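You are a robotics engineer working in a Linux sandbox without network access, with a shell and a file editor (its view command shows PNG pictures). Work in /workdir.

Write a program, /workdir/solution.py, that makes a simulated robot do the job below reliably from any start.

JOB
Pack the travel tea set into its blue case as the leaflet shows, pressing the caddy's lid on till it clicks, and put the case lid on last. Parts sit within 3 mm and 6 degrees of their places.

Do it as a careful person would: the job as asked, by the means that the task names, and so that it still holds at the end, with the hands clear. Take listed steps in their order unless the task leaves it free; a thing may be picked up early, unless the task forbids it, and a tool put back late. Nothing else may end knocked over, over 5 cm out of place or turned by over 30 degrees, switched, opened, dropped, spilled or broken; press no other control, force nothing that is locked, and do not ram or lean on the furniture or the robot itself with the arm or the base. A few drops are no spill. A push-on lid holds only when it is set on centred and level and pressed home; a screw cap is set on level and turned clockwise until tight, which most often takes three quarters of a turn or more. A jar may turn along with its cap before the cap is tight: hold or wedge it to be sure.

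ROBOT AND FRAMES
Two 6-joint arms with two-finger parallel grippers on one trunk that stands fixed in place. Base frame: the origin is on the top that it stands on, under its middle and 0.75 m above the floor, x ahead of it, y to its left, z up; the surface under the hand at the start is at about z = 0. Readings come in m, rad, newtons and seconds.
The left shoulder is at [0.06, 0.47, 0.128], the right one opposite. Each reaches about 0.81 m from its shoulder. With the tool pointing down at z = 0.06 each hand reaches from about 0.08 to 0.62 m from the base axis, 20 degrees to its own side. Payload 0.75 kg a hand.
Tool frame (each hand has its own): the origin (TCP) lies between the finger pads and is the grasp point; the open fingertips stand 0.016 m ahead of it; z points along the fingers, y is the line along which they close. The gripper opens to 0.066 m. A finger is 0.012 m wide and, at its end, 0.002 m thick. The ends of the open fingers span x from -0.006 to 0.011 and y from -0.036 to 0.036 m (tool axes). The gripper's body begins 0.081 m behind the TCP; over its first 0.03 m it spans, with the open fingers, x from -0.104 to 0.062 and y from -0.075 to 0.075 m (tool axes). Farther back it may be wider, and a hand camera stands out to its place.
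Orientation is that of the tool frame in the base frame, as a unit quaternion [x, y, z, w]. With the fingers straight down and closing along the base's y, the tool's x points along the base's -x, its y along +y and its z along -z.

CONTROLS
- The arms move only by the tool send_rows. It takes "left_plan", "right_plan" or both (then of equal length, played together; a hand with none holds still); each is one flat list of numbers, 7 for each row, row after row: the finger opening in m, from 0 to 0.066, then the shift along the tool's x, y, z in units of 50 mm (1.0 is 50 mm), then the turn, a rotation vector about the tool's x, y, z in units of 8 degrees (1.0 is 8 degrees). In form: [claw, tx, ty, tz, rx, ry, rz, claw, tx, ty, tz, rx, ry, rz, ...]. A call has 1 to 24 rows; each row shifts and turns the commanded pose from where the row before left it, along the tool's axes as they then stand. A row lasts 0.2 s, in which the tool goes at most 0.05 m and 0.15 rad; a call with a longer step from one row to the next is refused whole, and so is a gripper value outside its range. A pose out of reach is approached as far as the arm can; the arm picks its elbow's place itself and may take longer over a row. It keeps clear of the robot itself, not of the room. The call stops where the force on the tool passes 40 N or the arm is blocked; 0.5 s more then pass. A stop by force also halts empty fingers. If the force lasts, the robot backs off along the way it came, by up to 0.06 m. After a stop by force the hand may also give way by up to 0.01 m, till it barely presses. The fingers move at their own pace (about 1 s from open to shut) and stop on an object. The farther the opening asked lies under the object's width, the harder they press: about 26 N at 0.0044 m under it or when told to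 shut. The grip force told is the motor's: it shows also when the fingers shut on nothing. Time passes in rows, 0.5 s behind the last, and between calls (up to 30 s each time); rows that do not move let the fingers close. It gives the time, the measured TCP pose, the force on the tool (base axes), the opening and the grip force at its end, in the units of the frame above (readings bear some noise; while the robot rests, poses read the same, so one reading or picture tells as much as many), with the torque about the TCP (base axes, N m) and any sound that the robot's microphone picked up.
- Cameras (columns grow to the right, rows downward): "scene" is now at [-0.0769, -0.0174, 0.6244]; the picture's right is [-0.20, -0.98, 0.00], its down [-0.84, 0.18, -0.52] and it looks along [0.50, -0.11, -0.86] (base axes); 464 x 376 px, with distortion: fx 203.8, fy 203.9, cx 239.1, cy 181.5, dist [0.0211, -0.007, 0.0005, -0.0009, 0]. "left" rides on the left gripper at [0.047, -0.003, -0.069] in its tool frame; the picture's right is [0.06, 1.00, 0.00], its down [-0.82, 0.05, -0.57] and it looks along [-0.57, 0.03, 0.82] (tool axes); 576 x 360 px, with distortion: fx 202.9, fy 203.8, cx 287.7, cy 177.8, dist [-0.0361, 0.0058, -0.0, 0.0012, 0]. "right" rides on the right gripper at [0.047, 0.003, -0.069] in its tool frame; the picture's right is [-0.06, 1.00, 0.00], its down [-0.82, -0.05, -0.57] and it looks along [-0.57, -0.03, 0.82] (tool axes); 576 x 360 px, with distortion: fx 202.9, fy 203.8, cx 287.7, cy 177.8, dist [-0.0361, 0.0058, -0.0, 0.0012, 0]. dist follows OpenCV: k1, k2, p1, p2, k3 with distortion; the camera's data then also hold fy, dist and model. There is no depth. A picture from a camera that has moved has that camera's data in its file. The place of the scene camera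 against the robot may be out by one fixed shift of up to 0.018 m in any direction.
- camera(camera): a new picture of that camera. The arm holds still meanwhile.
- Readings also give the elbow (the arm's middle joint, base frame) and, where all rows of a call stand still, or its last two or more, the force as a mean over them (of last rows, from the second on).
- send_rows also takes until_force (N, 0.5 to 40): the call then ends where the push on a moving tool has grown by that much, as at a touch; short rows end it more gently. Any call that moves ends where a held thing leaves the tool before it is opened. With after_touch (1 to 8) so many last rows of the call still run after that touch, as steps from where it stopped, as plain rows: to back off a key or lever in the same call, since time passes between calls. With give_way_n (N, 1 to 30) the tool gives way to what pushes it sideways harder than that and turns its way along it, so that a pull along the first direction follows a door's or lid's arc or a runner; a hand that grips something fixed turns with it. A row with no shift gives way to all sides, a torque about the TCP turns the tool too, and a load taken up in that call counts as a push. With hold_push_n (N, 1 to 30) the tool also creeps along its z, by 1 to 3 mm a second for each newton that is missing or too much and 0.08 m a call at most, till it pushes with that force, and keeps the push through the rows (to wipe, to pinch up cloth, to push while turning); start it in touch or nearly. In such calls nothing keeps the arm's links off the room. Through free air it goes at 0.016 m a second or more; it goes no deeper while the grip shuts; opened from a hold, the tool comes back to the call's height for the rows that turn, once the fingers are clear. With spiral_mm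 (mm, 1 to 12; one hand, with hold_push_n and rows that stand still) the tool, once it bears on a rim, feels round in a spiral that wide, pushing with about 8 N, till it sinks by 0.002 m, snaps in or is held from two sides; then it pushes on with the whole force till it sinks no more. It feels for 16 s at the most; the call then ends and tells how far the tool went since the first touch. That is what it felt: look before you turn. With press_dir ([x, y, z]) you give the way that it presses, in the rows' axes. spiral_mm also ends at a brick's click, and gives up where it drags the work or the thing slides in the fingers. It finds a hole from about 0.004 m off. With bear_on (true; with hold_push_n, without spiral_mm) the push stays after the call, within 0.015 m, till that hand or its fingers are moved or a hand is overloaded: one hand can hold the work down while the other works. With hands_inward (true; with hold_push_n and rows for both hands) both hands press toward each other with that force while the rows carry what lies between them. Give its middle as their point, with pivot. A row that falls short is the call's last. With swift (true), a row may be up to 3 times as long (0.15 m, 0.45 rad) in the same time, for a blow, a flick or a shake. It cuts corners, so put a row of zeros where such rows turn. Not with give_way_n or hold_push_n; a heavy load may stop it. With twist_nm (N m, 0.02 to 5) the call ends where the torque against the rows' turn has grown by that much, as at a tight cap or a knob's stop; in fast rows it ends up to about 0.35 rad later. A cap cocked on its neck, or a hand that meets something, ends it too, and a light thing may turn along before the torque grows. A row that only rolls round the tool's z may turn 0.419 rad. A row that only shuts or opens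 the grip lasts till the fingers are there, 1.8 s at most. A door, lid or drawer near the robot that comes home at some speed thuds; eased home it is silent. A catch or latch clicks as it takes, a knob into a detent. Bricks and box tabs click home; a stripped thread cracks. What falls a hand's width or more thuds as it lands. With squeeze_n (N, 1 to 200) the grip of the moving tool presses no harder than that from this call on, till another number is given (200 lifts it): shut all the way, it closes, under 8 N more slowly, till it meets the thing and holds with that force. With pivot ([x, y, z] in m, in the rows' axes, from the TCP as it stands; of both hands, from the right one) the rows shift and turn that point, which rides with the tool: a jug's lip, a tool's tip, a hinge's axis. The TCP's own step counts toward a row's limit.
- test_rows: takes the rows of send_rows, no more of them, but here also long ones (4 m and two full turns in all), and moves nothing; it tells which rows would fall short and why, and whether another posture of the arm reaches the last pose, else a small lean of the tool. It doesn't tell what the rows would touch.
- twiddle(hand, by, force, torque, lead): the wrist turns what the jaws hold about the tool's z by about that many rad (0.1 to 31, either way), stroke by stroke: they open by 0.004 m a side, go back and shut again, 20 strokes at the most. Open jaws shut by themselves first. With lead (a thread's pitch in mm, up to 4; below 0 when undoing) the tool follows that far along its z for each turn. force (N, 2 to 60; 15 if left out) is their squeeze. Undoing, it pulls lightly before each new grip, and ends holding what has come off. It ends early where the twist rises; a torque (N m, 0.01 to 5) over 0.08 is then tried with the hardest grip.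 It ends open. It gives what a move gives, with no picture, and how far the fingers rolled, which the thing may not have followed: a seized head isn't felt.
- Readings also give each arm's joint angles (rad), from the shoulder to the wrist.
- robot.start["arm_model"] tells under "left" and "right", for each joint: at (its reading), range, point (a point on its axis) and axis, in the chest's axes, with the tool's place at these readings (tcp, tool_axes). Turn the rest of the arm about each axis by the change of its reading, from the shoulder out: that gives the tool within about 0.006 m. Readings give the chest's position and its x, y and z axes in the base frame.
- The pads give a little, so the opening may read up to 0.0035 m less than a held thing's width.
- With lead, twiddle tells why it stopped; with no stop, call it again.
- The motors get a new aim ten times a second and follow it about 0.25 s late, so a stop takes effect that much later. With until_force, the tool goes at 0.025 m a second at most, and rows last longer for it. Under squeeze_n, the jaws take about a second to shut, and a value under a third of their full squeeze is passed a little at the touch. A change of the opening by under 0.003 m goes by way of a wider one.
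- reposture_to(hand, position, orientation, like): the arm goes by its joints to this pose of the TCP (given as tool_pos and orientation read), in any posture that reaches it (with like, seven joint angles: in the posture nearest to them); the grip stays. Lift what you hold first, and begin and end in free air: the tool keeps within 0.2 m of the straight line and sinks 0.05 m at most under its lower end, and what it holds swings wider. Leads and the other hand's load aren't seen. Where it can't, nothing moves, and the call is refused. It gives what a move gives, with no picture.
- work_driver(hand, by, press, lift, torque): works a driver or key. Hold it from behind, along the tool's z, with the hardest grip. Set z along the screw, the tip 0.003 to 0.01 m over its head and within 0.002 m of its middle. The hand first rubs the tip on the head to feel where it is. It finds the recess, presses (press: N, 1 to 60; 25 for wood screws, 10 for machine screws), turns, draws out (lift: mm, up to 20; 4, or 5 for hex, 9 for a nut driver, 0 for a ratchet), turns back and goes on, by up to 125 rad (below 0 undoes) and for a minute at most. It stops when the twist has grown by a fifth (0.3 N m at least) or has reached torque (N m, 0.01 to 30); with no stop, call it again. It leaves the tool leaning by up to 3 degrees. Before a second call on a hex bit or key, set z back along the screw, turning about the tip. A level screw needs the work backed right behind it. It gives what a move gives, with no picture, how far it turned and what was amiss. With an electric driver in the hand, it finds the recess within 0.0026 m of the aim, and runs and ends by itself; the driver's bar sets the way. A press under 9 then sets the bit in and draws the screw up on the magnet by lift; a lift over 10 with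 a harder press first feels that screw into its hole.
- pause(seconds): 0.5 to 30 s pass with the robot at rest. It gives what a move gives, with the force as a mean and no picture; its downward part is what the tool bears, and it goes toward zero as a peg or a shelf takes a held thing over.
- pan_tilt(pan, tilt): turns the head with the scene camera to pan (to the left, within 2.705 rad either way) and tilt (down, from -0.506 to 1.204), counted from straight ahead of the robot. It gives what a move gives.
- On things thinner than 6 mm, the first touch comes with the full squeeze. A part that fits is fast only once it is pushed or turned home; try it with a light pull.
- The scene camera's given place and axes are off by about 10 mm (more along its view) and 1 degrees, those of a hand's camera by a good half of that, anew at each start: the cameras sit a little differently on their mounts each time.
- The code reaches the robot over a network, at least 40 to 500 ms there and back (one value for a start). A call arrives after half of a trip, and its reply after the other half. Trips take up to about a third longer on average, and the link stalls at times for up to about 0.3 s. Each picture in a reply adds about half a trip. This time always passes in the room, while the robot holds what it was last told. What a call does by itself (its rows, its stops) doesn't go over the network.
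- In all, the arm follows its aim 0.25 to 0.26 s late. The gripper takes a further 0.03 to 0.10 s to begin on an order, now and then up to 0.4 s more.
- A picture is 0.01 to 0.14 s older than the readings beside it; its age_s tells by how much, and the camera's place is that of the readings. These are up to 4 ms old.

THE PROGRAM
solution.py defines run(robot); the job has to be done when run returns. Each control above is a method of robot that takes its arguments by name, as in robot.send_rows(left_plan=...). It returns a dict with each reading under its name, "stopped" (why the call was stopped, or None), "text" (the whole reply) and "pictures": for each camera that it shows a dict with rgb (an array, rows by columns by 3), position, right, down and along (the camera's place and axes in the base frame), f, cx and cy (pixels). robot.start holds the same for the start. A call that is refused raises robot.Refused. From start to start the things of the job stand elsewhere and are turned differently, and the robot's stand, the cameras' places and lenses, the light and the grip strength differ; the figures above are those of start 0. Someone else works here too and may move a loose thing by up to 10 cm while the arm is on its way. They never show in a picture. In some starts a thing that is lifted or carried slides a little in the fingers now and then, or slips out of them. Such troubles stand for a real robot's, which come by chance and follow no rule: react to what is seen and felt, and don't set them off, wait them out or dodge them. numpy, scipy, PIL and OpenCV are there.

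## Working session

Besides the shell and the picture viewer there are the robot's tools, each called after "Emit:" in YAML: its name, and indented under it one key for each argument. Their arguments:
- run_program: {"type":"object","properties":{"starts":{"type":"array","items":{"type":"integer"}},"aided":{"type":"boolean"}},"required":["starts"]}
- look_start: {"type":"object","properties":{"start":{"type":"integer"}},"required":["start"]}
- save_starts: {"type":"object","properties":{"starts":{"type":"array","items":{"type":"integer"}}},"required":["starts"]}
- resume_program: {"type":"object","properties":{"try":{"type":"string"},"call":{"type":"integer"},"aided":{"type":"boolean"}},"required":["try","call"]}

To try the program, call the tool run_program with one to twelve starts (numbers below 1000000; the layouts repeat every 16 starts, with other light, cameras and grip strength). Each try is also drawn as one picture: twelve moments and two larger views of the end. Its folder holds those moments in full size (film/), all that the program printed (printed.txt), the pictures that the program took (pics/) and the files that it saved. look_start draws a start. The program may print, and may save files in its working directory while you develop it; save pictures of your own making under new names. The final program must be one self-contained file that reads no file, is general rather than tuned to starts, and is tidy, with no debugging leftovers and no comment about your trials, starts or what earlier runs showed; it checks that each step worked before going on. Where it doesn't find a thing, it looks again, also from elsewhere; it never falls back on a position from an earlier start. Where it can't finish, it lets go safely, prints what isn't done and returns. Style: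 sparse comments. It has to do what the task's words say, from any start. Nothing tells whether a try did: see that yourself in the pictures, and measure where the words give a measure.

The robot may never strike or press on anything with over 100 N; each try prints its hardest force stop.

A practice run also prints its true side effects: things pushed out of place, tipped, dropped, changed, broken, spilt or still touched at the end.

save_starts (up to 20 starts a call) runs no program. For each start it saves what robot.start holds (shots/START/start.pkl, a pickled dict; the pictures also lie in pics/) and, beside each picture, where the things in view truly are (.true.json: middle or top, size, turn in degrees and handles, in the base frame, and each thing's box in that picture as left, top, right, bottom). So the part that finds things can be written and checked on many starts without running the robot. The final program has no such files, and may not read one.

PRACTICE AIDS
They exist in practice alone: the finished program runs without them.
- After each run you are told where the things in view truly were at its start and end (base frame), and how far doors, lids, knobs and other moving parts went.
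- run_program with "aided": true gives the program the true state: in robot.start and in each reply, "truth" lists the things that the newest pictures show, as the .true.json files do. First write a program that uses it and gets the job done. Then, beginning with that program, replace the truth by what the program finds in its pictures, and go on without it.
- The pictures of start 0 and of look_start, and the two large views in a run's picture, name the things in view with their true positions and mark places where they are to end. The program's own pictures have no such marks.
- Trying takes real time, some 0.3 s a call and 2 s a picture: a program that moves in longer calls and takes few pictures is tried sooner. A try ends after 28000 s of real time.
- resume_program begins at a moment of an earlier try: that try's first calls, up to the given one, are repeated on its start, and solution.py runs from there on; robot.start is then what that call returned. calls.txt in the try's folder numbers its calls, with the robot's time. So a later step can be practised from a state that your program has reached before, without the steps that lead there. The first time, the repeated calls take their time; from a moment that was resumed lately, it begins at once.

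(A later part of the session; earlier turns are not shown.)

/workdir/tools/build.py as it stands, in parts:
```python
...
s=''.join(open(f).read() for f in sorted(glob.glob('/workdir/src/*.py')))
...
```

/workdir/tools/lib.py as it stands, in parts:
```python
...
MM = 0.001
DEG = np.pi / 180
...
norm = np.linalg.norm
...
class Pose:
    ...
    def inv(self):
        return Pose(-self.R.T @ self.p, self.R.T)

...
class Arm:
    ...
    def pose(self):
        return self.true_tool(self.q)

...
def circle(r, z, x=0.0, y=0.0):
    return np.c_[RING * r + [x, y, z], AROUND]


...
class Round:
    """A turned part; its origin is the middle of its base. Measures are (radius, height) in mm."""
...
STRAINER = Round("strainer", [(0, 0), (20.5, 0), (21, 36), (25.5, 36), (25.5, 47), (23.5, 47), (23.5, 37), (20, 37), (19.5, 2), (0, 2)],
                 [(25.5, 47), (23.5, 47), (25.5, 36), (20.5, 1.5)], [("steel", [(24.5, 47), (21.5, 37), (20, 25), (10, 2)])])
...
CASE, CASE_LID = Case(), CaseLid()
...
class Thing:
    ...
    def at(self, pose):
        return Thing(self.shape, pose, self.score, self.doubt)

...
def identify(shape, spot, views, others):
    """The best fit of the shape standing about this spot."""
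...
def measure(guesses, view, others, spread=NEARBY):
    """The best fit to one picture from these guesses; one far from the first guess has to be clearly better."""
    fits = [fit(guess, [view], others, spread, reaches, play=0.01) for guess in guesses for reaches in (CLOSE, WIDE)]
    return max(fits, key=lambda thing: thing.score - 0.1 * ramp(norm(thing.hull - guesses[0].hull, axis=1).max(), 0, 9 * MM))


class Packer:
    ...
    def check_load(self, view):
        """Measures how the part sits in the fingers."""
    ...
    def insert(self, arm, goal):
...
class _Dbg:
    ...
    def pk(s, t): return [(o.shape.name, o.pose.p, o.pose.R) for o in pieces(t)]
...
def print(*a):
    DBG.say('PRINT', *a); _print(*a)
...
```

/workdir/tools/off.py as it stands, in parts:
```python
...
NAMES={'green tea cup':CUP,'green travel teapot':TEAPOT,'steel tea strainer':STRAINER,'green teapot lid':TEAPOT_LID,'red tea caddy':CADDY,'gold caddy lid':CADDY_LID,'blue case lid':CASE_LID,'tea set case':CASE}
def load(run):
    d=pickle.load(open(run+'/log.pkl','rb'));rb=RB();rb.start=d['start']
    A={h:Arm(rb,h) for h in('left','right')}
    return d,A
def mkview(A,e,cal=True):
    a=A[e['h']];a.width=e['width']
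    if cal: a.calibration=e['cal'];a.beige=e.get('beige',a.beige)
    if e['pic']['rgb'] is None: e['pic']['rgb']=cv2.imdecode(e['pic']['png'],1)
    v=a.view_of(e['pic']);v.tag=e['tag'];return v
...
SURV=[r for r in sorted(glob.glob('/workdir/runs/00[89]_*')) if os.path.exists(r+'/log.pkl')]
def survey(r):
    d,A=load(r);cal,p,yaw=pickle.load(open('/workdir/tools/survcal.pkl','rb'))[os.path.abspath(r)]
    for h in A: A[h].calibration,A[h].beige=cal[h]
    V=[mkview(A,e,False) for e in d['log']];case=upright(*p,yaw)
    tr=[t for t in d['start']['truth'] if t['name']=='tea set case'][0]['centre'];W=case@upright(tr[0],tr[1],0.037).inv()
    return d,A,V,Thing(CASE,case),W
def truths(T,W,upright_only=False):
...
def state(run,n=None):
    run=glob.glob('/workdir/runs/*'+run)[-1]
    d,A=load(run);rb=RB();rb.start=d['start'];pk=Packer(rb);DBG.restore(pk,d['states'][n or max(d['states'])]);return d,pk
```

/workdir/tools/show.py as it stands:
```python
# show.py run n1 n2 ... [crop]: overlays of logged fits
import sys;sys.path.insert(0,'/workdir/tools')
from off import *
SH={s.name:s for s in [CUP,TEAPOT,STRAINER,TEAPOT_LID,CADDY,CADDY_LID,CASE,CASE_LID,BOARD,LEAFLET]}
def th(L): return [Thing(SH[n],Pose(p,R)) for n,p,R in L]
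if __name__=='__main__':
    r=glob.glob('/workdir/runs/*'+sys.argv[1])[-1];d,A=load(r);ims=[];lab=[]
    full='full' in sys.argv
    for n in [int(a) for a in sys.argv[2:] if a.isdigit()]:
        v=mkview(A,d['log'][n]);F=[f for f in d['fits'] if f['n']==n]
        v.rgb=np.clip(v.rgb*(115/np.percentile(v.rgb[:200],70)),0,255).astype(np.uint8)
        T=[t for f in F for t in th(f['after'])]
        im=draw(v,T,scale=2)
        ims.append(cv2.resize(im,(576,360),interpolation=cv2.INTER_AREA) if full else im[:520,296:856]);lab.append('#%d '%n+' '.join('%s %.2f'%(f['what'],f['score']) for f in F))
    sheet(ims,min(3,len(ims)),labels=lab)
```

```bash
cd /workdir && ls /tmp/*.py tools runs | head -120; cat /tmp/treg.py; cat tools/tstack.py; cat tools/build.py
```

```text
/tmp/e.py
/tmp/mock2.py
/tmp/r.py
/tmp/r2.py
/tmp/res.py
/tmp/t.py
/tmp/t1.py
/tmp/t2.py
/tmp/t3.py
/tmp/t35.py
/tmp/t4.py
/tmp/t5.py
/tmp/t6.py
/tmp/t7.py
/tmp/t8.py
/tmp/t9.py
/tmp/treg.py
/tmp/tw2.py
/tmp/tw3.py
/tmp/w.py
/tmp/x.py

runs:
002_start0
003_start0
004_start0
005_start0
006_start0
007_start0
008_start17
008_start34
008_start51
008_start70
009_start105
009_start122
009_start139
009_start156
009_start16
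009_start173
009_start190
009_start207
009_start36
009_start53
009_start71
009_start88
010_start0
011_start0
012_start1
012_start2
012_start3
012_start4
012_start5
012_start8
013_start2
014_start2
015_start0
015_start1
015_start10
015_start11
015_start12
015_start3
015_start4
015_start5
015_start6
015_start7
015_start8
015_start9
016_start13
016_start14
016_start15
016_start18
016_start20
016_start21
016_start26
016_start32
017_start15
017_start19
017_start22
017_start23
017_start24
017_start25
017_start27
017_start28
018_start15
018_start19
018_start22
018_start23
018_start24
018_start25
018_start27
018_start28
019_start29
019_start30
019_start31
019_start33
019_start35
019_start37
019_start38
019_start40
020_start39
020_start41
020_start42
020_start43
020_start44
020_start50
020_start52
020_start56

tools:
anmot.py
anmot2.py
anmot3.py
anmot4.py
anmot5.py
anmot6.py
bacase.py
base0.py
bias.py
build.py
cal0.py
import sys;sys.path.insert(0,'/workdir/tools')
from show import *
from multiprocessing import Pool
def one(r):
    d,A=load(r);out=[];_,pk=state(r[-11:],min(d['states']));T=pk.table
    for f in d['fits']:
        if f['what'] not in('look','hand'): continue
        e=d['log'][f['n']];a=th(f['after'])[0];b=th(f['before'])[0];oth=th(f['others'])
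        tr=min([t for t in e['truth'] or [] if NAMES.get(t['name']) is a.shape],key=lambda t:norm(np.array(t['centre'])-a.middle),default=None)
        if not tr: continue
        v=mkview(A,e);far=norm(np.array(tr['centre'])-a.middle)
        if f['what']=='look':
            s=fit(a,[v],oth,STEADY,CLOSE[2:]).score
            T.loose=[o for o in oth if isinstance(o.shape,Round) or o.shape is CASE_LID];lv=T.levelled(a)
            out.append(('look',r[-11:],f['n'],a.shape.name,f['score'],s,far,a.pose.tilt/DEG,lv.pose.tilt/DEG,tr['tilt']))
        else:
            class Arm_: pass
            v.arm.load=b.at(v.tool.inv()@b.pose);s=pk.check_load(v)
            out.append(('hand',r[-11:],f['n'],a.shape.name,f['score'],s.score,far,a.pose.tilt/DEG,s.pose.tilt/DEG,tr['tilt']))
    return out
if __name__=='__main__':
    R=sum(Pool(8).map(one,sorted(glob.glob('/workdir/runs/01[69]_start*'))),[])
    pickle.dump(R,open('/tmp/treg.pkl','wb'))
    fm=lambda x:' '.join('%.2f'%y if isinstance(y,float) else str(y) for y in x)
    print('last view weak:');[print(' ',fm(x)) for x in R if x[0]=='look' and x[5]+.08<.33 and x[4]>.2]
    print('look tilt off:');[print(' ',fm(x)) for x in R if x[0]=='look' and x[4]>.28 and (abs(x[8]-x[9])>6 or (x[7]>8 and x[8]<.1))]
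    print('hand tilt off:');[print(' ',fm(x)) for x in R if x[0]=='hand' and max(abs(x[8]-x[9]),abs(x[7]-x[9]))>6]
    print(len(R))
# true offsets of packed parts in the case against what the program stored
import sys,glob,pickle,numpy as np
SL={'green travel teapot':[(31.2,66.3)],'steel tea strainer':[(31.2,66.3)],'green teapot lid':[(31.2,66.3)],'red tea caddy':[(35.1,-70.1)],'gold caddy lid':[(35.1,-70.1)],'green tea cup':[(36.1,-4.9),(-37.1,66.3),(-37.1,-2.9),(-37.1,-70.1)]}
MY={'teapot':'green travel teapot','strainer':'steel tea strainer','teapot lid':'green teapot lid','caddy':'red tea caddy','caddy lid':'gold caddy lid','cup':'green tea cup'}
R={}
for r in sorted(sum([glob.glob('/workdir/runs/'+p+'*') for p in sys.argv[1:]],[])):
    try: d=pickle.load(open(r+'/log.pkl','rb'))
    except: continue
    ns=[f['n'] for f in d['fits'] if f['what']=='look' and f['after'][0][0]=='case lid']
    if not ns or not d['log'][ns[0]]['truth']: continue
    last={};case=None
    for e in d['log'][:ns[0]][-8:]:
        for t in e['truth'] or []:
            if t['name']=='tea set case': case=t
    for e in d['log'][:ns[0]][-4:]:
        for t in e['truth'] or []:
            if t['name'] in SL:
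                p=(np.array(t['centre'])-case['centre'])[:2]*1000
                if 'travel' in t['name']: p-=6.5*np.array([np.cos(np.radians(t['yaw'])),np.sin(np.radians(t['yaw']))])
                k=min(range(len(SL[t['name']])),key=lambda k:np.linalg.norm(p-SL[t['name']][k]));last[t['name'],k]=p-SL[t['name']][k]
    st=[s for s in d['states'].values() if len(s['packed'])==9][0]
    for n,p,_,_ in st['packed']:
        N=MY[n];k=min(range(len(SL[N])),key=lambda k:np.linalg.norm(p[:2]*1000-SL[N][k]))
        if (N,k) in last: R.setdefault((n,k),[]).append([*last[N,k],*(p[:2]*1000-SL[N][k])])
np.set_printoptions(precision=1,suppress=True,floatmode='fixed')
for k,v in R.items():
    v=np.array(v);print(k,len(v),'true',v[:,:2].mean(0),v[:,:2].std(0),'max',np.linalg.norm(v[:,:2],axis=1).max().round(1),'| stored-true',(v[:,2:]-v[:,:2]).mean(0),(v[:,2:]-v[:,:2]).std(0))
import sys,glob
# build.py final | dev [extra.py] | lib
mode=sys.argv[1]
s=''.join(open(f).read() for f in sorted(glob.glob('/workdir/src/*.py')))
if mode=='final':
    s=''.join(l for l in s.splitlines(True) if '#dbg' not in l)
else:
    s+=open('/workdir/tools/dbg0.py').read()
    for f in sys.argv[2:]: s+='\n\n'+open(f).read()
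open('/workdir/tools/lib.py' if mode=='lib' else '/workdir/solution.py','w').write(s)
```

```bash
cd /workdir && cat tools/show.py | head -60; cat > /tmp/tstr.py <<'EOF'
import sys;sys.path.insert(0,'/workdir/tools')
from show import *
import show
from multiprocessing import Pool
VAR={'now':[(25.5, 47), (23.5, 47), (25.5, 36), (20.5, 1.5)],
     'a':[(25.5, 47), (23.5, 47), (25.5, 36), (20.5, 1.5),(19.3,2.3)],
     'b':[(25.5, 47), (23.5, 47), (25.5, 36), (20.5, 1.5),(19.3,2.3),(19.9,37.2)],
     'c':[(25.5, 47), (23.5, 47), (25.5, 36), (20.5, 1.5),(18.8,2.3),(19.5,37.2)]}
def one(r):
    d,A=load(r);out=[];_,pk=state(r[-11:],min(d['states']))
    for f in d['fits']:
        if f['what'] not in('look','hand','set'): continue
        e=d['log'][f['n']];a=th(f['after'])[0];b=th(f['before'])[0];oth=th(f['others'])
        if a.shape is not STRAINER: continue
        tr=min([t for t in e['truth'] or [] if NAMES.get(t['name']) is a.shape],key=lambda t:norm(np.array(t['centre'])-a.middle),default=None)
        if not tr: continue
        v=mkview(A,e);row=[f['what'],r[-11:],f['n'],tr['tilt']]
        for k,rings in VAR.items():
            STRAINER.rings=np.vstack([circle(x*MM,z*MM) for x,z in rings])
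            if f['what']=='hand':
                v.arm.load=b.at(v.tool.inv()@b.pose);s=pk.check_load(v)
            else: s=measure([b],v,oth)
            row+=[s.score,s.pose.tilt/DEG,*((s.middle-tr['centre'])*1000)]
        out.append(row)
    return out
if __name__=='__main__':
    R=sum(Pool(2).map(one,sorted(glob.glob('/workdir/runs/01[69]_start*')+glob.glob('/workdir/runs/020_start*'))),[])
    pickle.dump(R,open('/tmp/tstr.pkl','wb'))
    np.set_printoptions(precision=2,suppress=True,linewidth=200)
    for w in('look','hand','set'):
        X=np.array([x[3:] for x in R if x[0]==w],float);print(w,len(X))
        for i,k in enumerate(VAR):
            Y=X[:,1+5*i:6+5*i];dt=Y[:,1]-X[:,0]
            print(' ',k,'score',np.percentile(Y[:,0],[5,50]),'tilt err',np.percentile(np.abs(dt),[50,90,97,100]),'pos med',np.median(Y[:,2:],0),'mad',np.median(np.abs(Y[:,2:]-np.median(Y[:,2:],0)),0),'p90',np.percentile(norm(Y[:,2:4],axis=1),90))
EOF
python3 tools/build.py lib && time python3 /tmp/tstr.py
```

```text
# show.py run n1 n2 ... [crop]: overlays of logged fits
import sys;sys.path.insert(0,'/workdir/tools')
from off import *
SH={s.name:s for s in [CUP,TEAPOT,STRAINER,TEAPOT_LID,CADDY,CADDY_LID,CASE,CASE_LID,BOARD,LEAFLET]}
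def th(L): return [Thing(SH[n],Pose(p,R)) for n,p,R in L]
if __name__=='__main__':
    r=glob.glob('/workdir/runs/*'+sys.argv[1])[-1];d,A=load(r);ims=[];lab=[]
    full='full' in sys.argv
    for n in [int(a) for a in sys.argv[2:] if a.isdigit()]:
        v=mkview(A,d['log'][n]);F=[f for f in d['fits'] if f['n']==n]
        v.rgb=np.clip(v.rgb*(115/np.percentile(v.rgb[:200],70)),0,255).astype(np.uint8)
        T=[t for f in F for t in th(f['after'])]
        im=draw(v,T,scale=2)
        ims.append(cv2.resize(im,(576,360),interpolation=cv2.INTER_AREA) if full else im[:520,296:856]);lab.append('#%d '%n+' '.join('%s %.2f'%(f['what'],f['score']) for f in F))
    sheet(ims,min(3,len(ims)),labels=lab)
look 63
  now score [0.34 0.51] tilt err [ 0.73  3.17  5.97 11.59] pos med [ 0.83  0.27 -0.26] mad [1.83 1.57 0.26] p90 5.688229309045816
  a score [0.25 0.48] tilt err [ 0.83  3.03  4.26 11.08] pos med [ 0.83  0.24 -0.19] mad [1.87 1.55 0.25] p90 5.58634740380366
  b score [0.23 0.40] tilt err [ 0.84  2.55  3.98 11.21] pos med [ 0.77  0.27 -0.00] mad [1.85 1.54 0.32] p90 5.650041372353823
  c score [0.23 0.36] tilt err [ 1.44  3.54  5.79 11.68] pos med [ 0.87  0.21 -0.11] mad [1.97 1.57 0.29] p90 5.801577314469698
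hand 92
  now score [0.37 0.52] tilt err [0.54 1.76 5.57 6.92] pos med [ 0.33 -0.13  0.30] mad [2.13 1.33 0.34] p90 5.050492049461433
  a score [0.34 0.45] tilt err [0.63 1.11 5.32 6.39] pos med [ 0.31 -0.34  0.30] mad [2.07 1.35 0.34] p90 5.117096280420092
  b score [0.29 0.37] tilt err [0.63 1.09 4.19 6.70] pos med [ 0.04 -0.38  0.61] mad [1.74 1.23 0.48] p90 5.108182714842918
  c score [0.28 0.35] tilt err [ 0.70  1.61  5.74 11.90] pos med [ 0.20 -0.42  0.44] mad [1.98 1.27 0.43] p90 5.14202563296928
set 28
  now score [0.22 0.50] tilt err [ 0.89 21.95 63.18 64.74] pos med [ 0.90 -0.47  0.23] mad [2.29 1.46 0.48] p90 70.42249726633727
  a score [0.26 0.45] tilt err [ 1.11 22.08 64.32 64.35] pos med [ 1.16 -0.68  0.19] mad [2.32 1.87 0.65] p90 70.53621805175041
  b score [0.23 0.37] tilt err [ 1.09 20.86 64.32 64.35] pos med [ 1.20 -0.65  0.48] mad [2.23 2.07 0.76] p90 70.49216497997283
  c score [0.22 0.36] tilt err [ 1.72 22.61 64.73 65.02] pos med [ 0.67 -0.37  0.53] mad [2.36 1.88 1.00] p90 70.62637552273998
real	1m13.119s
user	1m50.509s
sys	0m1.037s
```

```bash
cd /workdir && python3 - <<'EOF'
import pickle,numpy as np
R=pickle.load(open('/tmp/tstr.pkl','rb'))
for x in R:
    if x[0]=='hand' and max(abs(x[5]-x[3]),abs(x[10]-x[3]),abs(x[15]-x[3]))>1.7: print(x[1],x[2],'true %.1f'%x[3],'|',' | '.join('%.2f %.1f'%(x[4+5*i],x[5+5*i]) for i in range(4)))
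EOF
grep -h "plan.*strainer" runs/01[69]*/debug.txt runs/020*/debug.txt | head -40
```

```text
019_start33 30 true 0.0 | 0.37 2.7 | 0.34 5.6 | 0.24 0.9 | 0.27 1.2
019_start33 31 true 7.0 | 0.41 0.6 | 0.33 0.6 | 0.30 0.6 | 0.29 0.5
019_start33 32 true 7.0 | 0.39 0.4 | 0.34 1.6 | 0.28 0.3 | 0.28 0.7
019_start38 30 true 1.0 | 0.53 4.4 | 0.48 1.0 | 0.38 1.1 | 0.35 3.5
020_start42 27 true 0.0 | 0.56 1.8 | 0.45 1.3 | 0.33 1.2 | 0.31 1.5
020_start50 34 true 1.0 | 0.52 5.2 | 0.47 1.2 | 0.37 1.2 | 0.29 2.3
020_start50 35 true 6.0 | 0.53 0.7 | 0.45 0.7 | 0.36 0.8 | 0.31 0.5
020_start50 36 true 17.0 | 0.34 10.1 | 0.43 16.1 | 0.38 16.4 | 0.25 5.1
020_start50 37 true 8.0 | 0.23 2.7 | 0.37 6.9 | 0.33 7.1 | 0.26 4.4
020_start50 38 true 19.0 | 0.34 16.5 | 0.42 18.2 | 0.42 18.2 | 0.39 18.1
020_start56 22 true 0.0 | 0.41 1.0 | 0.34 1.5 | 0.26 3.8 | 0.24 4.1
```

```bash
cd /workdir && sed -i "s/^VAR=.*/B=[(25.5, 47), (23.5, 47), (25.5, 36), (20.5, 1.5)]\nVAR={'now':B,'a':B+[(19.3,2.3)],'d':B+[(19.9,2.3)],'e':B+[(18.7,2.3)],'f':B+[(19.6,1.5)],'g':B+[(19.3,3.5)]}\n_={/" /tmp/tstr.py && time python3 /tmp/tstr.py && python3 - <<'EOF'
import pickle,numpy as np
R=pickle.load(open('/tmp/tstr.pkl','rb'))
for x in R:
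    if x[0]!='hand' and min(x[4],x[9])<0.33: print(x[0],x[1],x[2],'true %.1f'%x[3],'|',' | '.join('%.2f %.1f'%(x[4+5*i],x[5+5*i]) for i in range(6)))
EOF
```

```text
look 63
  now score [0.34 0.51] tilt err [ 0.73  3.17  5.97 11.59] pos med [ 0.83  0.27 -0.26] mad [1.83 1.57 0.26] p90 5.688229309045816
  a score [0.25 0.48] tilt err [ 0.83  3.03  4.26 11.08] pos med [ 0.83  0.24 -0.19] mad [1.87 1.55 0.25] p90 5.58634740380366
  d score [0.24 0.50] tilt err [ 0.45  2.29  2.98 11.20] pos med [ 0.70  0.35 -0.08] mad [1.77 1.71 0.26] p90 5.402861450551817
  e score [0.25 0.44] tilt err [ 1.54  3.47  4.59 10.69] pos med [ 0.96  0.01 -0.29] mad [1.88 1.69 0.26] p90 5.753998968356406
  f score [0.25 0.49] tilt err [ 0.78  2.74  3.78 11.19] pos med [ 0.86  0.24 -0.17] mad [1.85 1.50 0.30] p90 5.535937167456119
  g score [0.25 0.50] tilt err [ 0.51  2.62  3.86 11.06] pos med [ 0.66  0.35 -0.13] mad [1.76 1.78 0.27] p90 5.542910072219375
hand 92
  now score [0.37 0.52] tilt err [0.54 1.76 5.57 6.92] pos med [ 0.33 -0.13  0.30] mad [2.13 1.33 0.34] p90 5.050492049461433
  a score [0.34 0.45] tilt err [0.63 1.11 5.32 6.39] pos med [ 0.31 -0.34  0.30] mad [2.07 1.35 0.34] p90 5.117096280420092
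  d score [0.35 0.48] tilt err [0.45 0.89 4.92 6.38] pos med [ 0.11 -0.13  0.46] mad [1.74 1.30 0.32] p90 5.020314564033686
  e score [0.33 0.43] tilt err [0.70 1.65 5.40 6.16] pos med [ 0.41 -0.26  0.34] mad [2.06 1.32 0.37] p90 5.150953174314136
  f score [0.34 0.46] tilt err [0.61 1.14 5.13 6.40] pos med [ 0.26 -0.30  0.28] mad [2.01 1.34 0.34] p90 5.126875022075117
  g score [0.36 0.47] tilt err [0.57 0.94 4.52 6.45] pos med [ 0.23 -0.32  0.37] mad [2.02 1.28 0.34] p90 5.036526059906899
set 28
  now score [0.22 0.50] tilt err [ 0.89 21.95 63.18 64.74] pos med [ 0.90 -0.47  0.23] mad [2.29 1.46 0.48] p90 70.42249726633727
  a score [0.26 0.45] tilt err [ 1.11 22.08 64.32 64.35] pos med [ 1.16 -0.68  0.19] mad [2.32 1.87 0.65] p90 70.53621805175041
  d score [0.26 0.46] tilt err [ 0.65 21.31 64.52 64.56] pos med [ 1.00 -0.59  0.06] mad [2.34 1.80 0.38] p90 70.77545970565274
  e score [0.24 0.44] tilt err [ 1.74 21.20 64.55 64.96] pos med [ 0.75 -0.48  0.39] mad [2.44 1.91 0.85] p90 70.75412787052319
  f score [0.24 0.46] tilt err [ 1.06 22.00 64.29 64.54] pos med [ 1.15 -0.51  0.08] mad [2.38 1.97 0.57] p90 70.5705326354609
  g score [0.26 0.46] tilt err [ 0.71 21.95 64.53 64.56] pos med [ 1.15 -0.55  0.17] mad [2.36 1.83 0.49] p90 70.32539462487675
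look 016_start20 21 true 0.0 | 0.02 0.7 | 0.02 0.5 | 0.02 0.7 | 0.02 0.8 | 0.02 0.8 | 0.02 0.7
look 016_start21 20 true 0.0 | 0.40 1.3 | 0.32 2.6 | 0.37 1.5 | 0.31 2.9 | 0.34 2.5 | 0.34 2.1
look 019_start33 20 true 0.0 | 0.38 0.4 | 0.33 1.0 | 0.34 0.7 | 0.33 0.6 | 0.32 1.1 | 0.33 0.9
look 019_start33 28 true 0.0 | 0.37 4.8 | 0.32 2.8 | 0.33 3.4 | 0.30 2.1 | 0.32 2.8 | 0.32 3.1
look 019_start33 29 true 0.0 | 0.27 3.8 | 0.25 4.3 | 0.23 2.7 | 0.25 3.6 | 0.23 2.5 | 0.23 2.6
set 019_start33 33 true 0.0 | 0.30 2.6 | 0.27 2.6 | 0.28 3.4 | 0.24 2.1 | 0.26 2.8 | 0.27 3.3
look 019_start35 35 true 0.0 | 0.34 2.6 | 0.32 2.4 | 0.30 1.5 | 0.31 2.6 | 0.33 2.4 | 0.30 1.5
set 019_start35 38 true 66.0 | 0.29 4.4 | 0.28 1.6 | 0.30 3.4 | 0.29 4.3 | 0.29 1.8 | 0.29 2.1
set 019_start35 51 true 66.0 | 0.19 3.2 | 0.23 1.7 | 0.25 1.4 | 0.24 1.0 | 0.23 1.5 | 0.24 1.5
set 019_start35 69 true 66.0 | 0.28 1.3 | 0.26 1.7 | 0.28 1.5 | 0.24 1.5 | 0.26 1.8 | 0.28 1.4
look 019_start37 21 true 0.0 | 0.04 0.7 | 0.03 0.1 | 0.03 0.7 | 0.03 0.7 | 0.03 0.9 | 0.03 0.9
look 019_start40 21 true 0.0 | 0.34 3.2 | 0.32 3.6 | 0.32 2.8 | 0.34 4.6 | 0.32 3.7 | 0.32 3.1
set 019_start40 25 true 0.0 | 0.19 0.9 | 0.26 2.8 | 0.20 2.5 | 0.24 3.2 | 0.18 2.2 | 0.26 2.9
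look 020_start50 29 true 0.0 | 0.39 0.4 | 0.24 4.3 | 0.41 0.3 | 0.22 2.9 | 0.25 4.3 | 0.31 1.2
set 020_start56 23 true 0.0 | 0.27 3.0 | 0.27 4.0 | 0.28 3.6 | 0.25 1.0 | 0.27 3.9 | 0.28 4.0
look 020_start56 27 true 0.0 | 0.33 6.1 | 0.25 3.8 | 0.22 2.9 | 0.27 4.6 | 0.27 3.7 | 0.24 3.9
set 020_start56 31 true 0.0 | 0.39 4.2 | 0.33 1.9 | 0.39 0.2 | 0.27 2.6 | 0.37 0.8 | 0.36 0.2
real	1m7.024s
user	1m44.911s
sys	0m0.947s
```

```bash
cd /workdir && python3 - <<'EOF'
s=open('/tmp/tstr.py').read()
a=s.index('B=[');b=s.index('def one')
s=s[:a]+'''B=[(25.5, 47), (23.5, 47), (25.5, 36), (20.5, 1.5)]
O=[(0, 0), (20.5, 0), (21, 36), (25.5, 36), (25.5, 47), (23.5, 47), (23.5, 37)]
S0=O+[(20, 37), (19.5, 2), (0, 2)]
S1=O+[(19.5, 37), (18.5, 20), (19.2, 2), (0, 2)]
S2=O+[(18.8, 37), (18.4, 6), (19.8, 2), (0, 2)]
VAR={'now':(S0,B),'s1':(S1,B),'s1d':(S1,B+[(19.7,2.6)]),'s2':(S2,B),'s2d':(S2,B+[(19.9,2.3)]),'s2e':(S2,B+[(19.9,3)])}
VAR={k:Round('x',s,r,[]) for k,(s,r) in VAR.items()}
'''+s[b:]
s=s.replace("STRAINER.rings=np.vstack([circle(x*MM,z*MM) for x,z in rings])","STRAINER.rings=rings.rings;STRAINER.table=rings.table")
open('/tmp/tstr.py','w').write(s)
EOF
time python3 /tmp/tstr.py && python3 - <<'EOF'
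import pickle,numpy as np
R=pickle.load(open('/tmp/tstr.pkl','rb'))
for x in R:
    if (x[0]!='hand' and min(x[4],x[9])<0.35) or (x[0]=='hand' and max(abs(x[5+5*i]-x[3]) for i in range(6))>1.7): print(x[0],x[1],x[2],'true %.1f'%x[3],'|',' | '.join('%.2f %.1f'%(x[4+5*i],x[5+5*i]) for i in range(6)))
EOF
```

```text
look 63
  now score [0.34 0.51] tilt err [ 0.73  3.17  5.97 11.59] pos med [ 0.83  0.27 -0.26] mad [1.83 1.57 0.26] p90 5.688229309045816
  s1 score [0.32 0.52] tilt err [ 0.85  4.74  6.22 11.49] pos med [ 0.48  0.27 -0.25] mad [1.64 1.71 0.30] p90 5.639829438071126
  s1d score [0.29 0.52] tilt err [ 0.61  2.60  4.40 11.28] pos med [ 0.66  0.33 -0.23] mad [1.69 1.78 0.24] p90 5.55575291424223
  s2 score [0.33 0.52] tilt err [ 0.84  4.71  6.22 11.49] pos med [ 0.48  0.29 -0.26] mad [1.64 1.69 0.31] p90 5.639829438071126
  s2d score [0.26 0.50] tilt err [ 0.63  4.55  5.76 11.06] pos med [ 0.54  0.39 -0.17] mad [1.70 1.67 0.22] p90 5.605401466409438
  s2e score [0.31 0.51] tilt err [ 0.62  4.60  5.99 11.92] pos med [ 0.37  0.38 -0.15] mad [1.55 1.64 0.24] p90 5.492576542755459
hand 92
  now score [0.37 0.52] tilt err [0.54 1.76 5.57 6.92] pos med [ 0.33 -0.13  0.30] mad [2.13 1.33 0.34] p90 5.050492049461433
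  s1 score [0.37 0.54] tilt err [0.54 3.24 6.47 7.07] pos med [ 0.38 -0.12  0.34] mad [2.04 1.41 0.36] p90 5.14256193925384
  s1d score [0.37 0.50] tilt err [0.57 1.16 3.51 6.58] pos med [ 0.30 -0.11  0.33] mad [1.97 1.35 0.34] p90 5.037820309627822
  s2 score [0.36 0.53] tilt err [ 0.56  3.25  6.58 11.02] pos med [ 0.27 -0.12  0.30] mad [2.07 1.36 0.35] p90 5.282762576193715
  s2d score [0.38 0.49] tilt err [ 0.44  1.38  6.49 11.29] pos med [ 0.07 -0.05  0.41] mad [1.74 1.40 0.36] p90 5.117333381373369
  s2e score [0.36 0.49] tilt err [ 0.47  0.91  6.47 10.54] pos med [ 0.16 -0.25  0.46] mad [1.84 1.33 0.35] p90 5.179998441972713
set 28
  now score [0.22 0.50] tilt err [ 0.89 21.95 63.18 64.74] pos med [ 0.90 -0.47  0.23] mad [2.29 1.46 0.48] p90 70.42249726633727
  s1 score [0.23 0.50] tilt err [ 1.40 22.26 62.49 62.88] pos med [ 0.85 -0.40  0.31] mad [2.39 1.83 0.46] p90 69.15661494835832
  s1d score [0.25 0.48] tilt err [ 0.67 22.73 64.32 64.42] pos med [ 1.07 -0.21  0.10] mad [2.42 1.46 0.44] p90 70.54771782666998
  s2 score [0.22 0.50] tilt err [ 1.19 22.26 63.07 64.74] pos med [ 0.69 -0.52  0.29] mad [2.53 1.79 0.46] p90 70.67214711384881
  s2d score [0.26 0.48] tilt err [ 0.81 21.53 64.56 64.64] pos med [ 0.88 -0.60  0.22] mad [2.23 1.72 0.46] p90 70.20836743415029
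  s2e score [0.26 0.48] tilt err [ 0.96 22.26 64.78 64.79] pos med [ 0.89 -0.53  0.31] mad [2.39 1.77 0.47] p90 69.76739014679727
look 016_start20 21 true 0.0 | 0.02 0.7 | 0.02 0.7 | 0.02 0.6 | 0.02 0.7 | 0.02 0.7 | 0.02 0.7
hand 016_start20 26 true 1.0 | 0.55 1.0 | 0.50 1.7 | 0.47 3.2 | 0.50 1.7 | 0.53 2.6 | 0.50 1.7
look 019_start33 29 true 0.0 | 0.27 3.8 | 0.31 5.9 | 0.28 5.5 | 0.31 5.9 | 0.29 5.6 | 0.31 5.9
hand 019_start33 30 true 0.0 | 0.37 2.7 | 0.37 2.4 | 0.34 2.7 | 0.43 6.5 | 0.40 6.6 | 0.43 8.6
hand 019_start33 31 true 7.0 | 0.41 0.6 | 0.42 0.6 | 0.36 1.1 | 0.42 0.6 | 0.38 0.6 | 0.42 0.6
hand 019_start33 32 true 7.0 | 0.39 0.4 | 0.39 0.3 | 0.35 0.4 | 0.39 0.3 | 0.37 0.4 | 0.39 0.3
set 019_start33 33 true 0.0 | 0.30 2.6 | 0.29 2.9 | 0.26 3.7 | 0.29 2.9 | 0.26 3.6 | 0.28 3.6
look 019_start35 35 true 0.0 | 0.34 2.6 | 0.38 4.7 | 0.31 1.9 | 0.37 4.7 | 0.31 1.4 | 0.28 1.1
set 019_start35 38 true 66.0 | 0.29 4.4 | 0.31 5.6 | 0.31 2.1 | 0.31 5.6 | 0.27 2.6 | 0.31 5.6
set 019_start35 51 true 66.0 | 0.19 3.2 | 0.24 3.6 | 0.24 1.7 | 0.20 3.3 | 0.25 1.4 | 0.25 1.2
set 019_start35 69 true 66.0 | 0.28 1.3 | 0.23 3.1 | 0.28 1.6 | 0.28 1.3 | 0.28 1.5 | 0.29 1.2
look 019_start37 21 true 0.0 | 0.04 0.7 | 0.04 1.0 | 0.03 0.4 | 0.04 0.5 | 0.03 0.9 | 0.04 0.4
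hand 019_start38 29 true 1.0 | 0.60 1.1 | 0.56 4.3 | 0.56 0.3 | 0.56 4.3 | 0.52 0.3 | 0.63 0.7
hand 019_start38 30 true 1.0 | 0.53 4.4 | 0.55 4.4 | 0.48 4.0 | 0.55 4.4 | 0.53 3.0 | 0.55 4.4
look 019_start40 21 true 0.0 | 0.34 3.2 | 0.28 1.0 | 0.32 3.3 | 0.33 3.2 | 0.33 3.9 | 0.35 4.1
set 019_start40 25 true 0.0 | 0.19 0.9 | 0.15 3.5 | 0.25 5.1 | 0.19 0.7 | 0.19 1.1 | 0.19 1.1
set 020_start41 23 true 0.0 | 0.35 3.4 | 0.31 5.9 | 0.39 2.2 | 0.31 5.9 | 0.36 2.3 | 0.31 5.9
hand 020_start42 27 true 0.0 | 0.56 1.8 | 0.55 1.6 | 0.48 2.2 | 0.55 1.6 | 0.55 1.9 | 0.47 0.7
hand 020_start42 29 true 2.0 | 0.66 2.1 | 0.67 1.9 | 0.52 3.7 | 0.67 1.9 | 0.57 3.7 | 0.67 1.7
hand 020_start50 34 true 1.0 | 0.52 5.2 | 0.52 4.9 | 0.54 0.7 | 0.52 4.9 | 0.52 0.6 | 0.52 4.8
hand 020_start50 35 true 6.0 | 0.53 0.7 | 0.54 1.9 | 0.46 1.2 | 0.54 1.9 | 0.51 1.3 | 0.54 1.9
hand 020_start50 36 true 17.0 | 0.34 10.1 | 0.34 9.9 | 0.49 16.2 | 0.29 6.0 | 0.27 5.7 | 0.31 6.5
hand 020_start50 37 true 8.0 | 0.23 2.7 | 0.35 13.1 | 0.44 7.1 | 0.23 2.1 | 0.43 7.2 | 0.43 7.3
hand 020_start50 38 true 19.0 | 0.34 16.5 | 0.30 11.9 | 0.41 18.3 | 0.34 16.5 | 0.38 18.5 | 0.36 18.4
set 020_start56 23 true 0.0 | 0.27 3.0 | 0.27 3.0 | 0.32 3.7 | 0.27 3.0 | 0.27 3.0 | 0.27 3.0
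look 020_start56 27 true 0.0 | 0.33 6.1 | 0.34 6.2 | 0.28 4.2 | 0.34 6.2 | 0.23 3.5 | 0.33 5.9
hand 020_start56 28 true 0.0 | 0.39 1.0 | 0.33 4.5 | 0.44 0.6 | 0.30 7.1 | 0.45 0.5 | 0.27 1.2
real	0m54.681s
user	1m16.100s
sys	0m1.045s
```

```bash
cd /workdir && python3 - <<'EOF'
s=open('/tmp/tstr.py').read()
a=s.index("VAR={'now'");b=s.index("VAR={k:")
s=s[:a]+'''VAR={'now':(S0,B),'one':(S0,B[:3]+[(20.1,2.1)]),'one2':(S0,B[:3]+[(19.9,2.3)]),'one3':(S0,B[:3]+[(20.3,2.0)]),'s1one':(S1,B[:3]+[(19.9,2.3)]),'s1d':(S1,B+[(19.7,2.6)])}
'''+s[b:]
open('/tmp/tstr.py','w').write(s)
EOF
time python3 /tmp/tstr.py && python3 - <<'EOF'
import pickle,numpy as np
R=pickle.load(open('/tmp/tstr.pkl','rb'))
for x in R:
    if (x[0]!='hand' and x[3]<30 and min(x[4],x[9])<0.35) or (x[0]=='hand' and max(abs(x[5+5*i]-x[3]) for i in range(6))>1.7): print(x[0],x[1],x[2],'true %.1f'%x[3],'|',' | '.join('%.2f %.1f'%(x[4+5*i],x[5+5*i]) for i in range(6)))
EOF
```

```text
look 63
  now score [0.34 0.51] tilt err [ 0.73  3.17  5.97 11.59] pos med [ 0.83  0.27 -0.26] mad [1.83 1.57 0.26] p90 5.688229309045816
  one score [0.28 0.53] tilt err [ 0.40  2.62  6.00 11.03] pos med [ 0.47  0.31 -0.10] mad [1.73 1.78 0.24] p90 5.4643703645957755
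  one2 score [0.27 0.53] tilt err [ 0.47  2.62  3.80 11.23] pos med [ 0.62  0.33 -0.05] mad [1.72 1.74 0.28] p90 5.241406448795936
  one3 score [0.25 0.51] tilt err [ 0.54  3.46  4.52 12.25] pos med [ 0.51  0.38 -0.11] mad [1.84 1.68 0.27] p90 5.535910517255867
  s1one score [0.26 0.53] tilt err [ 0.49  3.08  5.54 11.10] pos med [ 0.62  0.34 -0.10] mad [1.78 1.75 0.26] p90 5.472831894700031
  s1d score [0.29 0.52] tilt err [ 0.61  2.60  4.40 11.28] pos med [ 0.66  0.33 -0.23] mad [1.69 1.78 0.24] p90 5.55575291424223
hand 92
  now score [0.37 0.52] tilt err [0.54 1.76 5.57 6.92] pos med [ 0.33 -0.13  0.30] mad [2.13 1.33 0.34] p90 5.050492049461433
  one score [0.39 0.53] tilt err [ 0.33  1.02  5.36 14.48] pos med [0.14 0.01 0.48] mad [1.76 1.47 0.33] p90 5.009720628079267
  one2 score [0.39 0.53] tilt err [0.28 0.69 2.99 5.73] pos med [ 0.10 -0.19  0.62] mad [1.62 1.24 0.32] p90 4.978577724941796
  one3 score [0.37 0.53] tilt err [ 0.42  1.28  4.83 14.37] pos med [0.23 0.07 0.40] mad [1.87 1.52 0.32] p90 5.077741530600941
  s1one score [0.39 0.53] tilt err [0.29 1.64 4.78 6.23] pos med [0.01 0.10 0.56] mad [1.55 1.43 0.35] p90 4.938625748776824
  s1d score [0.37 0.50] tilt err [0.57 1.16 3.51 6.58] pos med [ 0.30 -0.11  0.33] mad [1.97 1.35 0.34] p90 5.037820309627822
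set 28
  now score [0.22 0.50] tilt err [ 0.89 21.95 63.18 64.74] pos med [ 0.90 -0.47  0.23] mad [2.29 1.46 0.48] p90 70.42249726633727
  one score [0.26 0.50] tilt err [ 0.70 22.09 64.48 64.51] pos med [ 0.83 -0.41  0.03] mad [2.53 1.87 0.39] p90 70.22680930698023
  one2 score [0.25 0.48] tilt err [ 0.69 21.64 64.46 64.47] pos med [ 1.01 -0.59  0.06] mad [2.37 1.96 0.43] p90 70.2604965623123
  one3 score [0.26 0.49] tilt err [ 0.86 22.45 64.67 64.69] pos med [ 0.86 -0.26  0.04] mad [2.27 1.68 0.33] p90 69.89854170323252
  s1one score [0.25 0.51] tilt err [ 0.67 21.39 64.44 64.46] pos med [ 0.86 -0.57 -0.04] mad [2.31 1.99 0.32] p90 70.25319478293646
  s1d score [0.25 0.48] tilt err [ 0.67 22.73 64.32 64.42] pos med [ 1.07 -0.21  0.10] mad [2.42 1.46 0.44] p90 70.54771782666998
look 016_start20 21 true 0.0 | 0.02 0.7 | 0.02 0.8 | 0.02 0.7 | 0.02 0.7 | 0.02 0.7 | 0.02 0.6
hand 016_start20 26 true 1.0 | 0.55 1.0 | 0.50 2.7 | 0.49 1.2 | 0.54 2.3 | 0.49 3.9 | 0.47 3.2
look 019_start33 20 true 0.0 | 0.38 0.4 | 0.34 0.6 | 0.35 0.9 | 0.36 0.4 | 0.35 0.9 | 0.35 0.8
look 019_start33 28 true 0.0 | 0.37 4.8 | 0.34 3.5 | 0.33 3.3 | 0.37 4.7 | 0.34 3.4 | 0.34 3.2
look 019_start33 29 true 0.0 | 0.27 3.8 | 0.28 5.6 | 0.24 2.7 | 0.25 4.5 | 0.23 4.2 | 0.28 5.5
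hand 019_start33 30 true 0.0 | 0.37 2.7 | 0.35 4.9 | 0.34 4.4 | 0.37 4.1 | 0.36 4.8 | 0.34 2.7
hand 019_start33 31 true 7.0 | 0.41 0.6 | 0.35 0.2 | 0.35 1.3 | 0.37 0.5 | 0.39 1.1 | 0.36 1.1
hand 019_start33 32 true 7.0 | 0.39 0.4 | 0.33 0.4 | 0.44 8.1 | 0.36 0.3 | 0.36 0.8 | 0.35 0.4
set 019_start33 33 true 0.0 | 0.30 2.6 | 0.28 4.1 | 0.28 3.4 | 0.27 4.1 | 0.29 3.3 | 0.26 3.7
look 019_start35 35 true 0.0 | 0.34 2.6 | 0.31 1.6 | 0.32 1.6 | 0.29 1.3 | 0.33 1.5 | 0.31 1.9
look 019_start37 21 true 0.0 | 0.04 0.7 | 0.04 0.4 | 0.03 0.9 | 0.04 0.5 | 0.04 0.7 | 0.03 0.4
hand 019_start38 30 true 1.0 | 0.53 4.4 | 0.49 1.6 | 0.48 2.8 | 0.51 4.4 | 0.54 3.9 | 0.48 4.0
look 019_start40 21 true 0.0 | 0.34 3.2 | 0.34 2.8 | 0.33 2.7 | 0.31 3.1 | 0.33 2.8 | 0.32 3.3
set 019_start40 25 true 0.0 | 0.19 0.9 | 0.22 3.8 | 0.16 2.5 | 0.20 1.3 | 0.22 2.9 | 0.25 5.1
hand 020_start42 27 true 0.0 | 0.56 1.8 | 0.51 1.5 | 0.49 0.8 | 0.56 2.0 | 0.52 2.0 | 0.48 2.2
hand 020_start42 28 true 2.0 | 0.56 1.1 | 0.50 0.9 | 0.50 1.4 | 0.52 0.4 | 0.50 0.3 | 0.49 0.8
hand 020_start42 29 true 2.0 | 0.66 2.1 | 0.55 3.6 | 0.53 1.6 | 0.59 3.2 | 0.54 3.8 | 0.52 3.7
look 020_start50 29 true 0.0 | 0.39 0.4 | 0.27 1.4 | 0.27 4.7 | 0.25 4.5 | 0.25 4.6 | 0.36 0.8
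hand 020_start50 34 true 1.0 | 0.52 5.2 | 0.54 0.5 | 0.58 0.6 | 0.52 0.5 | 0.57 0.6 | 0.54 0.7
hand 020_start50 35 true 6.0 | 0.53 0.7 | 0.48 1.5 | 0.49 1.5 | 0.52 1.8 | 0.48 1.2 | 0.46 1.2
hand 020_start50 36 true 17.0 | 0.34 10.1 | 0.25 2.5 | 0.35 14.5 | 0.26 2.6 | 0.36 14.5 | 0.49 16.2
hand 020_start50 37 true 8.0 | 0.23 2.7 | 0.43 7.6 | 0.39 7.2 | 0.45 7.4 | 0.41 7.3 | 0.44 7.1
hand 020_start50 38 true 19.0 | 0.34 16.5 | 0.42 18.7 | 0.39 18.8 | 0.34 16.7 | 0.38 18.8 | 0.41 18.3
set 020_start56 23 true 0.0 | 0.27 3.0 | 0.30 4.3 | 0.28 3.6 | 0.33 5.7 | 0.28 2.7 | 0.32 3.7
look 020_start56 26 true 0.0 | 0.39 4.6 | 0.28 7.1 | 0.32 3.7 | 0.38 4.1 | 0.36 5.5 | 0.31 4.0
look 020_start56 27 true 0.0 | 0.33 6.1 | 0.32 0.7 | 0.30 0.8 | 0.34 0.5 | 0.31 0.8 | 0.28 4.2
real	0m47.186s
user	1m4.073s
sys	0m0.924s
```

```bash
cd /workdir && cat tools/off.py | head -70; grep -h "discover" runs/020*/debug.txt runs/016*/debug.txt | grep -o "strainer:[0-9.]*" | tr '\n' ' '
```

```text
# offline helpers
import sys,pickle,glob,os,time,subprocess
sys.path.insert(0,'/workdir/tools')
subprocess.run(['python3','/workdir/tools/build.py','lib'])
from lib import *
import builtins;print=builtins.print
import lib
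DBG.on=False
class RB: pass
NAMES={'green tea cup':CUP,'green travel teapot':TEAPOT,'steel tea strainer':STRAINER,'green teapot lid':TEAPOT_LID,'red tea caddy':CADDY,'gold caddy lid':CADDY_LID,'blue case lid':CASE_LID,'tea set case':CASE}
def load(run):
    d=pickle.load(open(run+'/log.pkl','rb'));rb=RB();rb.start=d['start']
    A={h:Arm(rb,h) for h in('left','right')}
    return d,A
def mkview(A,e,cal=True):
    a=A[e['h']];a.width=e['width']
    if cal: a.calibration=e['cal'];a.beige=e.get('beige',a.beige)
    if e['pic']['rgb'] is None: e['pic']['rgb']=cv2.imdecode(e['pic']['png'],1)
    v=a.view_of(e['pic']);v.tag=e['tag'];return v
def draw(view,things,others=(),scale=3,crop=None,col=(255,0,255)):
    im=cv2.resize(view.rgb,None,fx=scale,fy=scale,interpolation=cv2.INTER_CUBIC)
    allp=[]
    for t in things:
        P,uv,n=outline(t,view,[o for o in list(things)+list(others) if o is not t]);allp.append(uv)
        for u in uv: cv2.circle(im,tuple(np.round(((u+.5)*scale-.5)*4).astype(int)),3,col,-1,cv2.LINE_AA,2)
    if crop:
        uv=np.vstack(allp)
        if len(uv)==0: return np.zeros((crop,crop,3),np.uint8)
        c=(uv.min(0)+uv.max(0))/2*scale;s=int(np.ptp(uv,axis=0).max()*scale*1.3)+20
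        im=cv2.resize(cv2.getRectSubPix(im,(s,s),tuple(map(float,c))),(crop,crop),interpolation=cv2.INTER_AREA)
    return im
def sheet(ims,cols,out='v/a.png',labels=None):
    ims=[np.ascontiguousarray(i) for i in ims]
    if labels:
        for i,l in zip(ims,labels): cv2.putText(i,l,(2,12),0,0.42,(255,255,0),1,cv2.LINE_AA)
    while len(ims)%cols: ims.append(ims[0]*0)
    cv2.imwrite('/workdir/'+out,np.vstack([np.hstack(ims[i:i+cols]) for i in range(0,len(ims),cols)])[...,::-1])
SURV=[r for r in sorted(glob.glob('/workdir/runs/00[89]_*')) if os.path.exists(r+'/log.pkl')]
def survey(r):
    d,A=load(r);cal,p,yaw=pickle.load(open('/workdir/tools/survcal.pkl','rb'))[os.path.abspath(r)]
    for h in A: A[h].calibration,A[h].beige=cal[h]
    V=[mkview(A,e,False) for e in d['log']];case=upright(*p,yaw)
    tr=[t for t in d['start']['truth'] if t['name']=='tea set case'][0]['centre'];W=case@upright(tr[0],tr[1],0.037).inv()
    return d,A,V,Thing(CASE,case),W
def truths(T,W,upright_only=False):
    out=[]
    for t in T:
        s=NAMES.get(t['name'])
        if s is None or s is CASE or (upright_only and t['tilt']>1): continue
        yaw=t['yaw']*DEG+(np.pi/2 if s is CASE_LID else 0);p=np.array(t['centre'],float)
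        if s is TEAPOT: p=p-0.0065*rot_z(yaw)[:,0]
        p[2]=t['foot_top_z'][0] if t['tilt']<2 else p[2]-s.height/2
        o=Thing(s,W@upright(*p,yaw));o.tilt=t['tilt'];out.append(o)
    return out
def state(run,n=None):
    run=glob.glob('/workdir/runs/*'+run)[-1]
    d,A=load(run);rb=RB();rb.start=d['start'];pk=Packer(rb);DBG.restore(pk,d['states'][n or max(d['states'])]);return d,pk
strainer:0.48 strainer:0.46 strainer:0.42 strainer:0.64 strainer:0.43 strainer:0.40 strainer:0.44 strainer:0.41 strainer:0.30 strainer:0.42 strainer:0.45 strainer:0.39 strainer:0.29 strainer:0.44 strainer:0.50 strainer:0.41 strainer:0.39 strainer:0.38 strainer:0.53 strainer:0.43 strainer:0.44 strainer:0.45 
```

```bash
cd /workdir && cat > /tmp/tstr2.py <<'EOF'
import sys;sys.path.insert(0,'/workdir/tools')
from off import *
from multiprocessing import Pool
B=[(25.5, 47), (23.5, 47), (25.5, 36), (20.5, 1.5)]
O=[(0, 0), (20.5, 0), (21, 36), (25.5, 36), (25.5, 47), (23.5, 47), (23.5, 37)]
S0=O+[(20, 37), (19.5, 2), (0, 2)]
S1=O+[(19.5, 37), (18.5, 20), (19.2, 2), (0, 2)]
VAR={'now':(S0,B),'one2':(S0,B[:3]+[(19.9,2.3)]),'s1one':(S1,B[:3]+[(19.9,2.3)]),'s1d':(S1,B+[(19.7,2.6)])}
VAR={k:Round('x',s,r,[]) for k,(s,r) in VAR.items()}
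def one(r):
    d,A,V,case,W=survey(r);T=truths(d['start']['truth'],W);s=[t for t in T if t.shape is STRAINER]
    if not s: return None
    s=s[0];out=[r[-10:],s.tilt]
    for k,m in VAR.items():
        STRAINER.rings=m.rings;STRAINER.table=m.table
        f=identify(STRAINER,s.middle*[1,1,0],V,[case]+[t for t in T if t.shape is CASE_LID])
        out+=[f.score,f.pose.tilt/DEG,norm(f.middle-s.middle)*1000]
    return out
if __name__=='__main__':
    for x in Pool(2).map(one,SURV):
        if x: print(x[0],x[1],'|',' | '.join('%.2f %4.1f %.1f'%tuple(x[2+3*i:5+3*i]) for i in range(4)))
EOF
time python3 /tmp/tstr2.py
```

```text
08_start17 0 | 0.46  0.4 0.7 | 0.47  0.6 0.6 | 0.49  0.6 0.6 | 0.45  0.7 0.6
08_start34 0 | 0.43  0.4 0.7 | 0.45  0.4 0.4 | 0.46  0.3 0.5 | 0.43  0.2 0.6
08_start51 0 | 0.40  3.6 1.5 | 0.39  3.1 1.2 | 0.40  3.0 2.1 | 0.38  3.8 1.4
08_start70 0 | 0.42  1.7 2.8 | 0.41  1.4 1.7 | 0.41  1.3 1.6 | 0.40  1.7 2.8
9_start105 0 | 0.40  0.4 1.4 | 0.40  1.1 0.5 | 0.41  1.1 0.4 | 0.39  0.8 0.7
9_start139 0 | 0.45  0.8 0.7 | 0.44  1.0 1.1 | 0.46  1.2 1.2 | 0.43  1.0 1.0
9_start156 0 | 0.39  0.6 1.2 | 0.41  0.6 1.2 | 0.42  0.7 1.2 | 0.41  1.2 1.4
9_start173 0 | 0.41  0.7 0.4 | 0.43  0.6 0.5 | 0.43  0.5 0.5 | 0.41  0.4 0.5
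9_start190 0 | 0.43  0.2 0.8 | 0.44  0.7 0.5 | 0.45  0.6 0.5 | 0.41  0.5 0.5
9_start207 0 | 0.37  2.2 0.9 | 0.38  0.7 0.5 | 0.39  0.8 0.5 | 0.36  2.0 0.8
09_start36 0 | 0.41  0.3 0.8 | 0.41  0.4 0.7 | 0.42  0.4 0.7 | 0.39  0.2 0.8
09_start88 0 | 0.45  0.7 0.6 | 0.43  1.3 0.5 | 0.45  1.4 0.5 | 0.42  1.1 0.4
real	0m10.070s
user	0m18.334s
sys	0m0.267s
```

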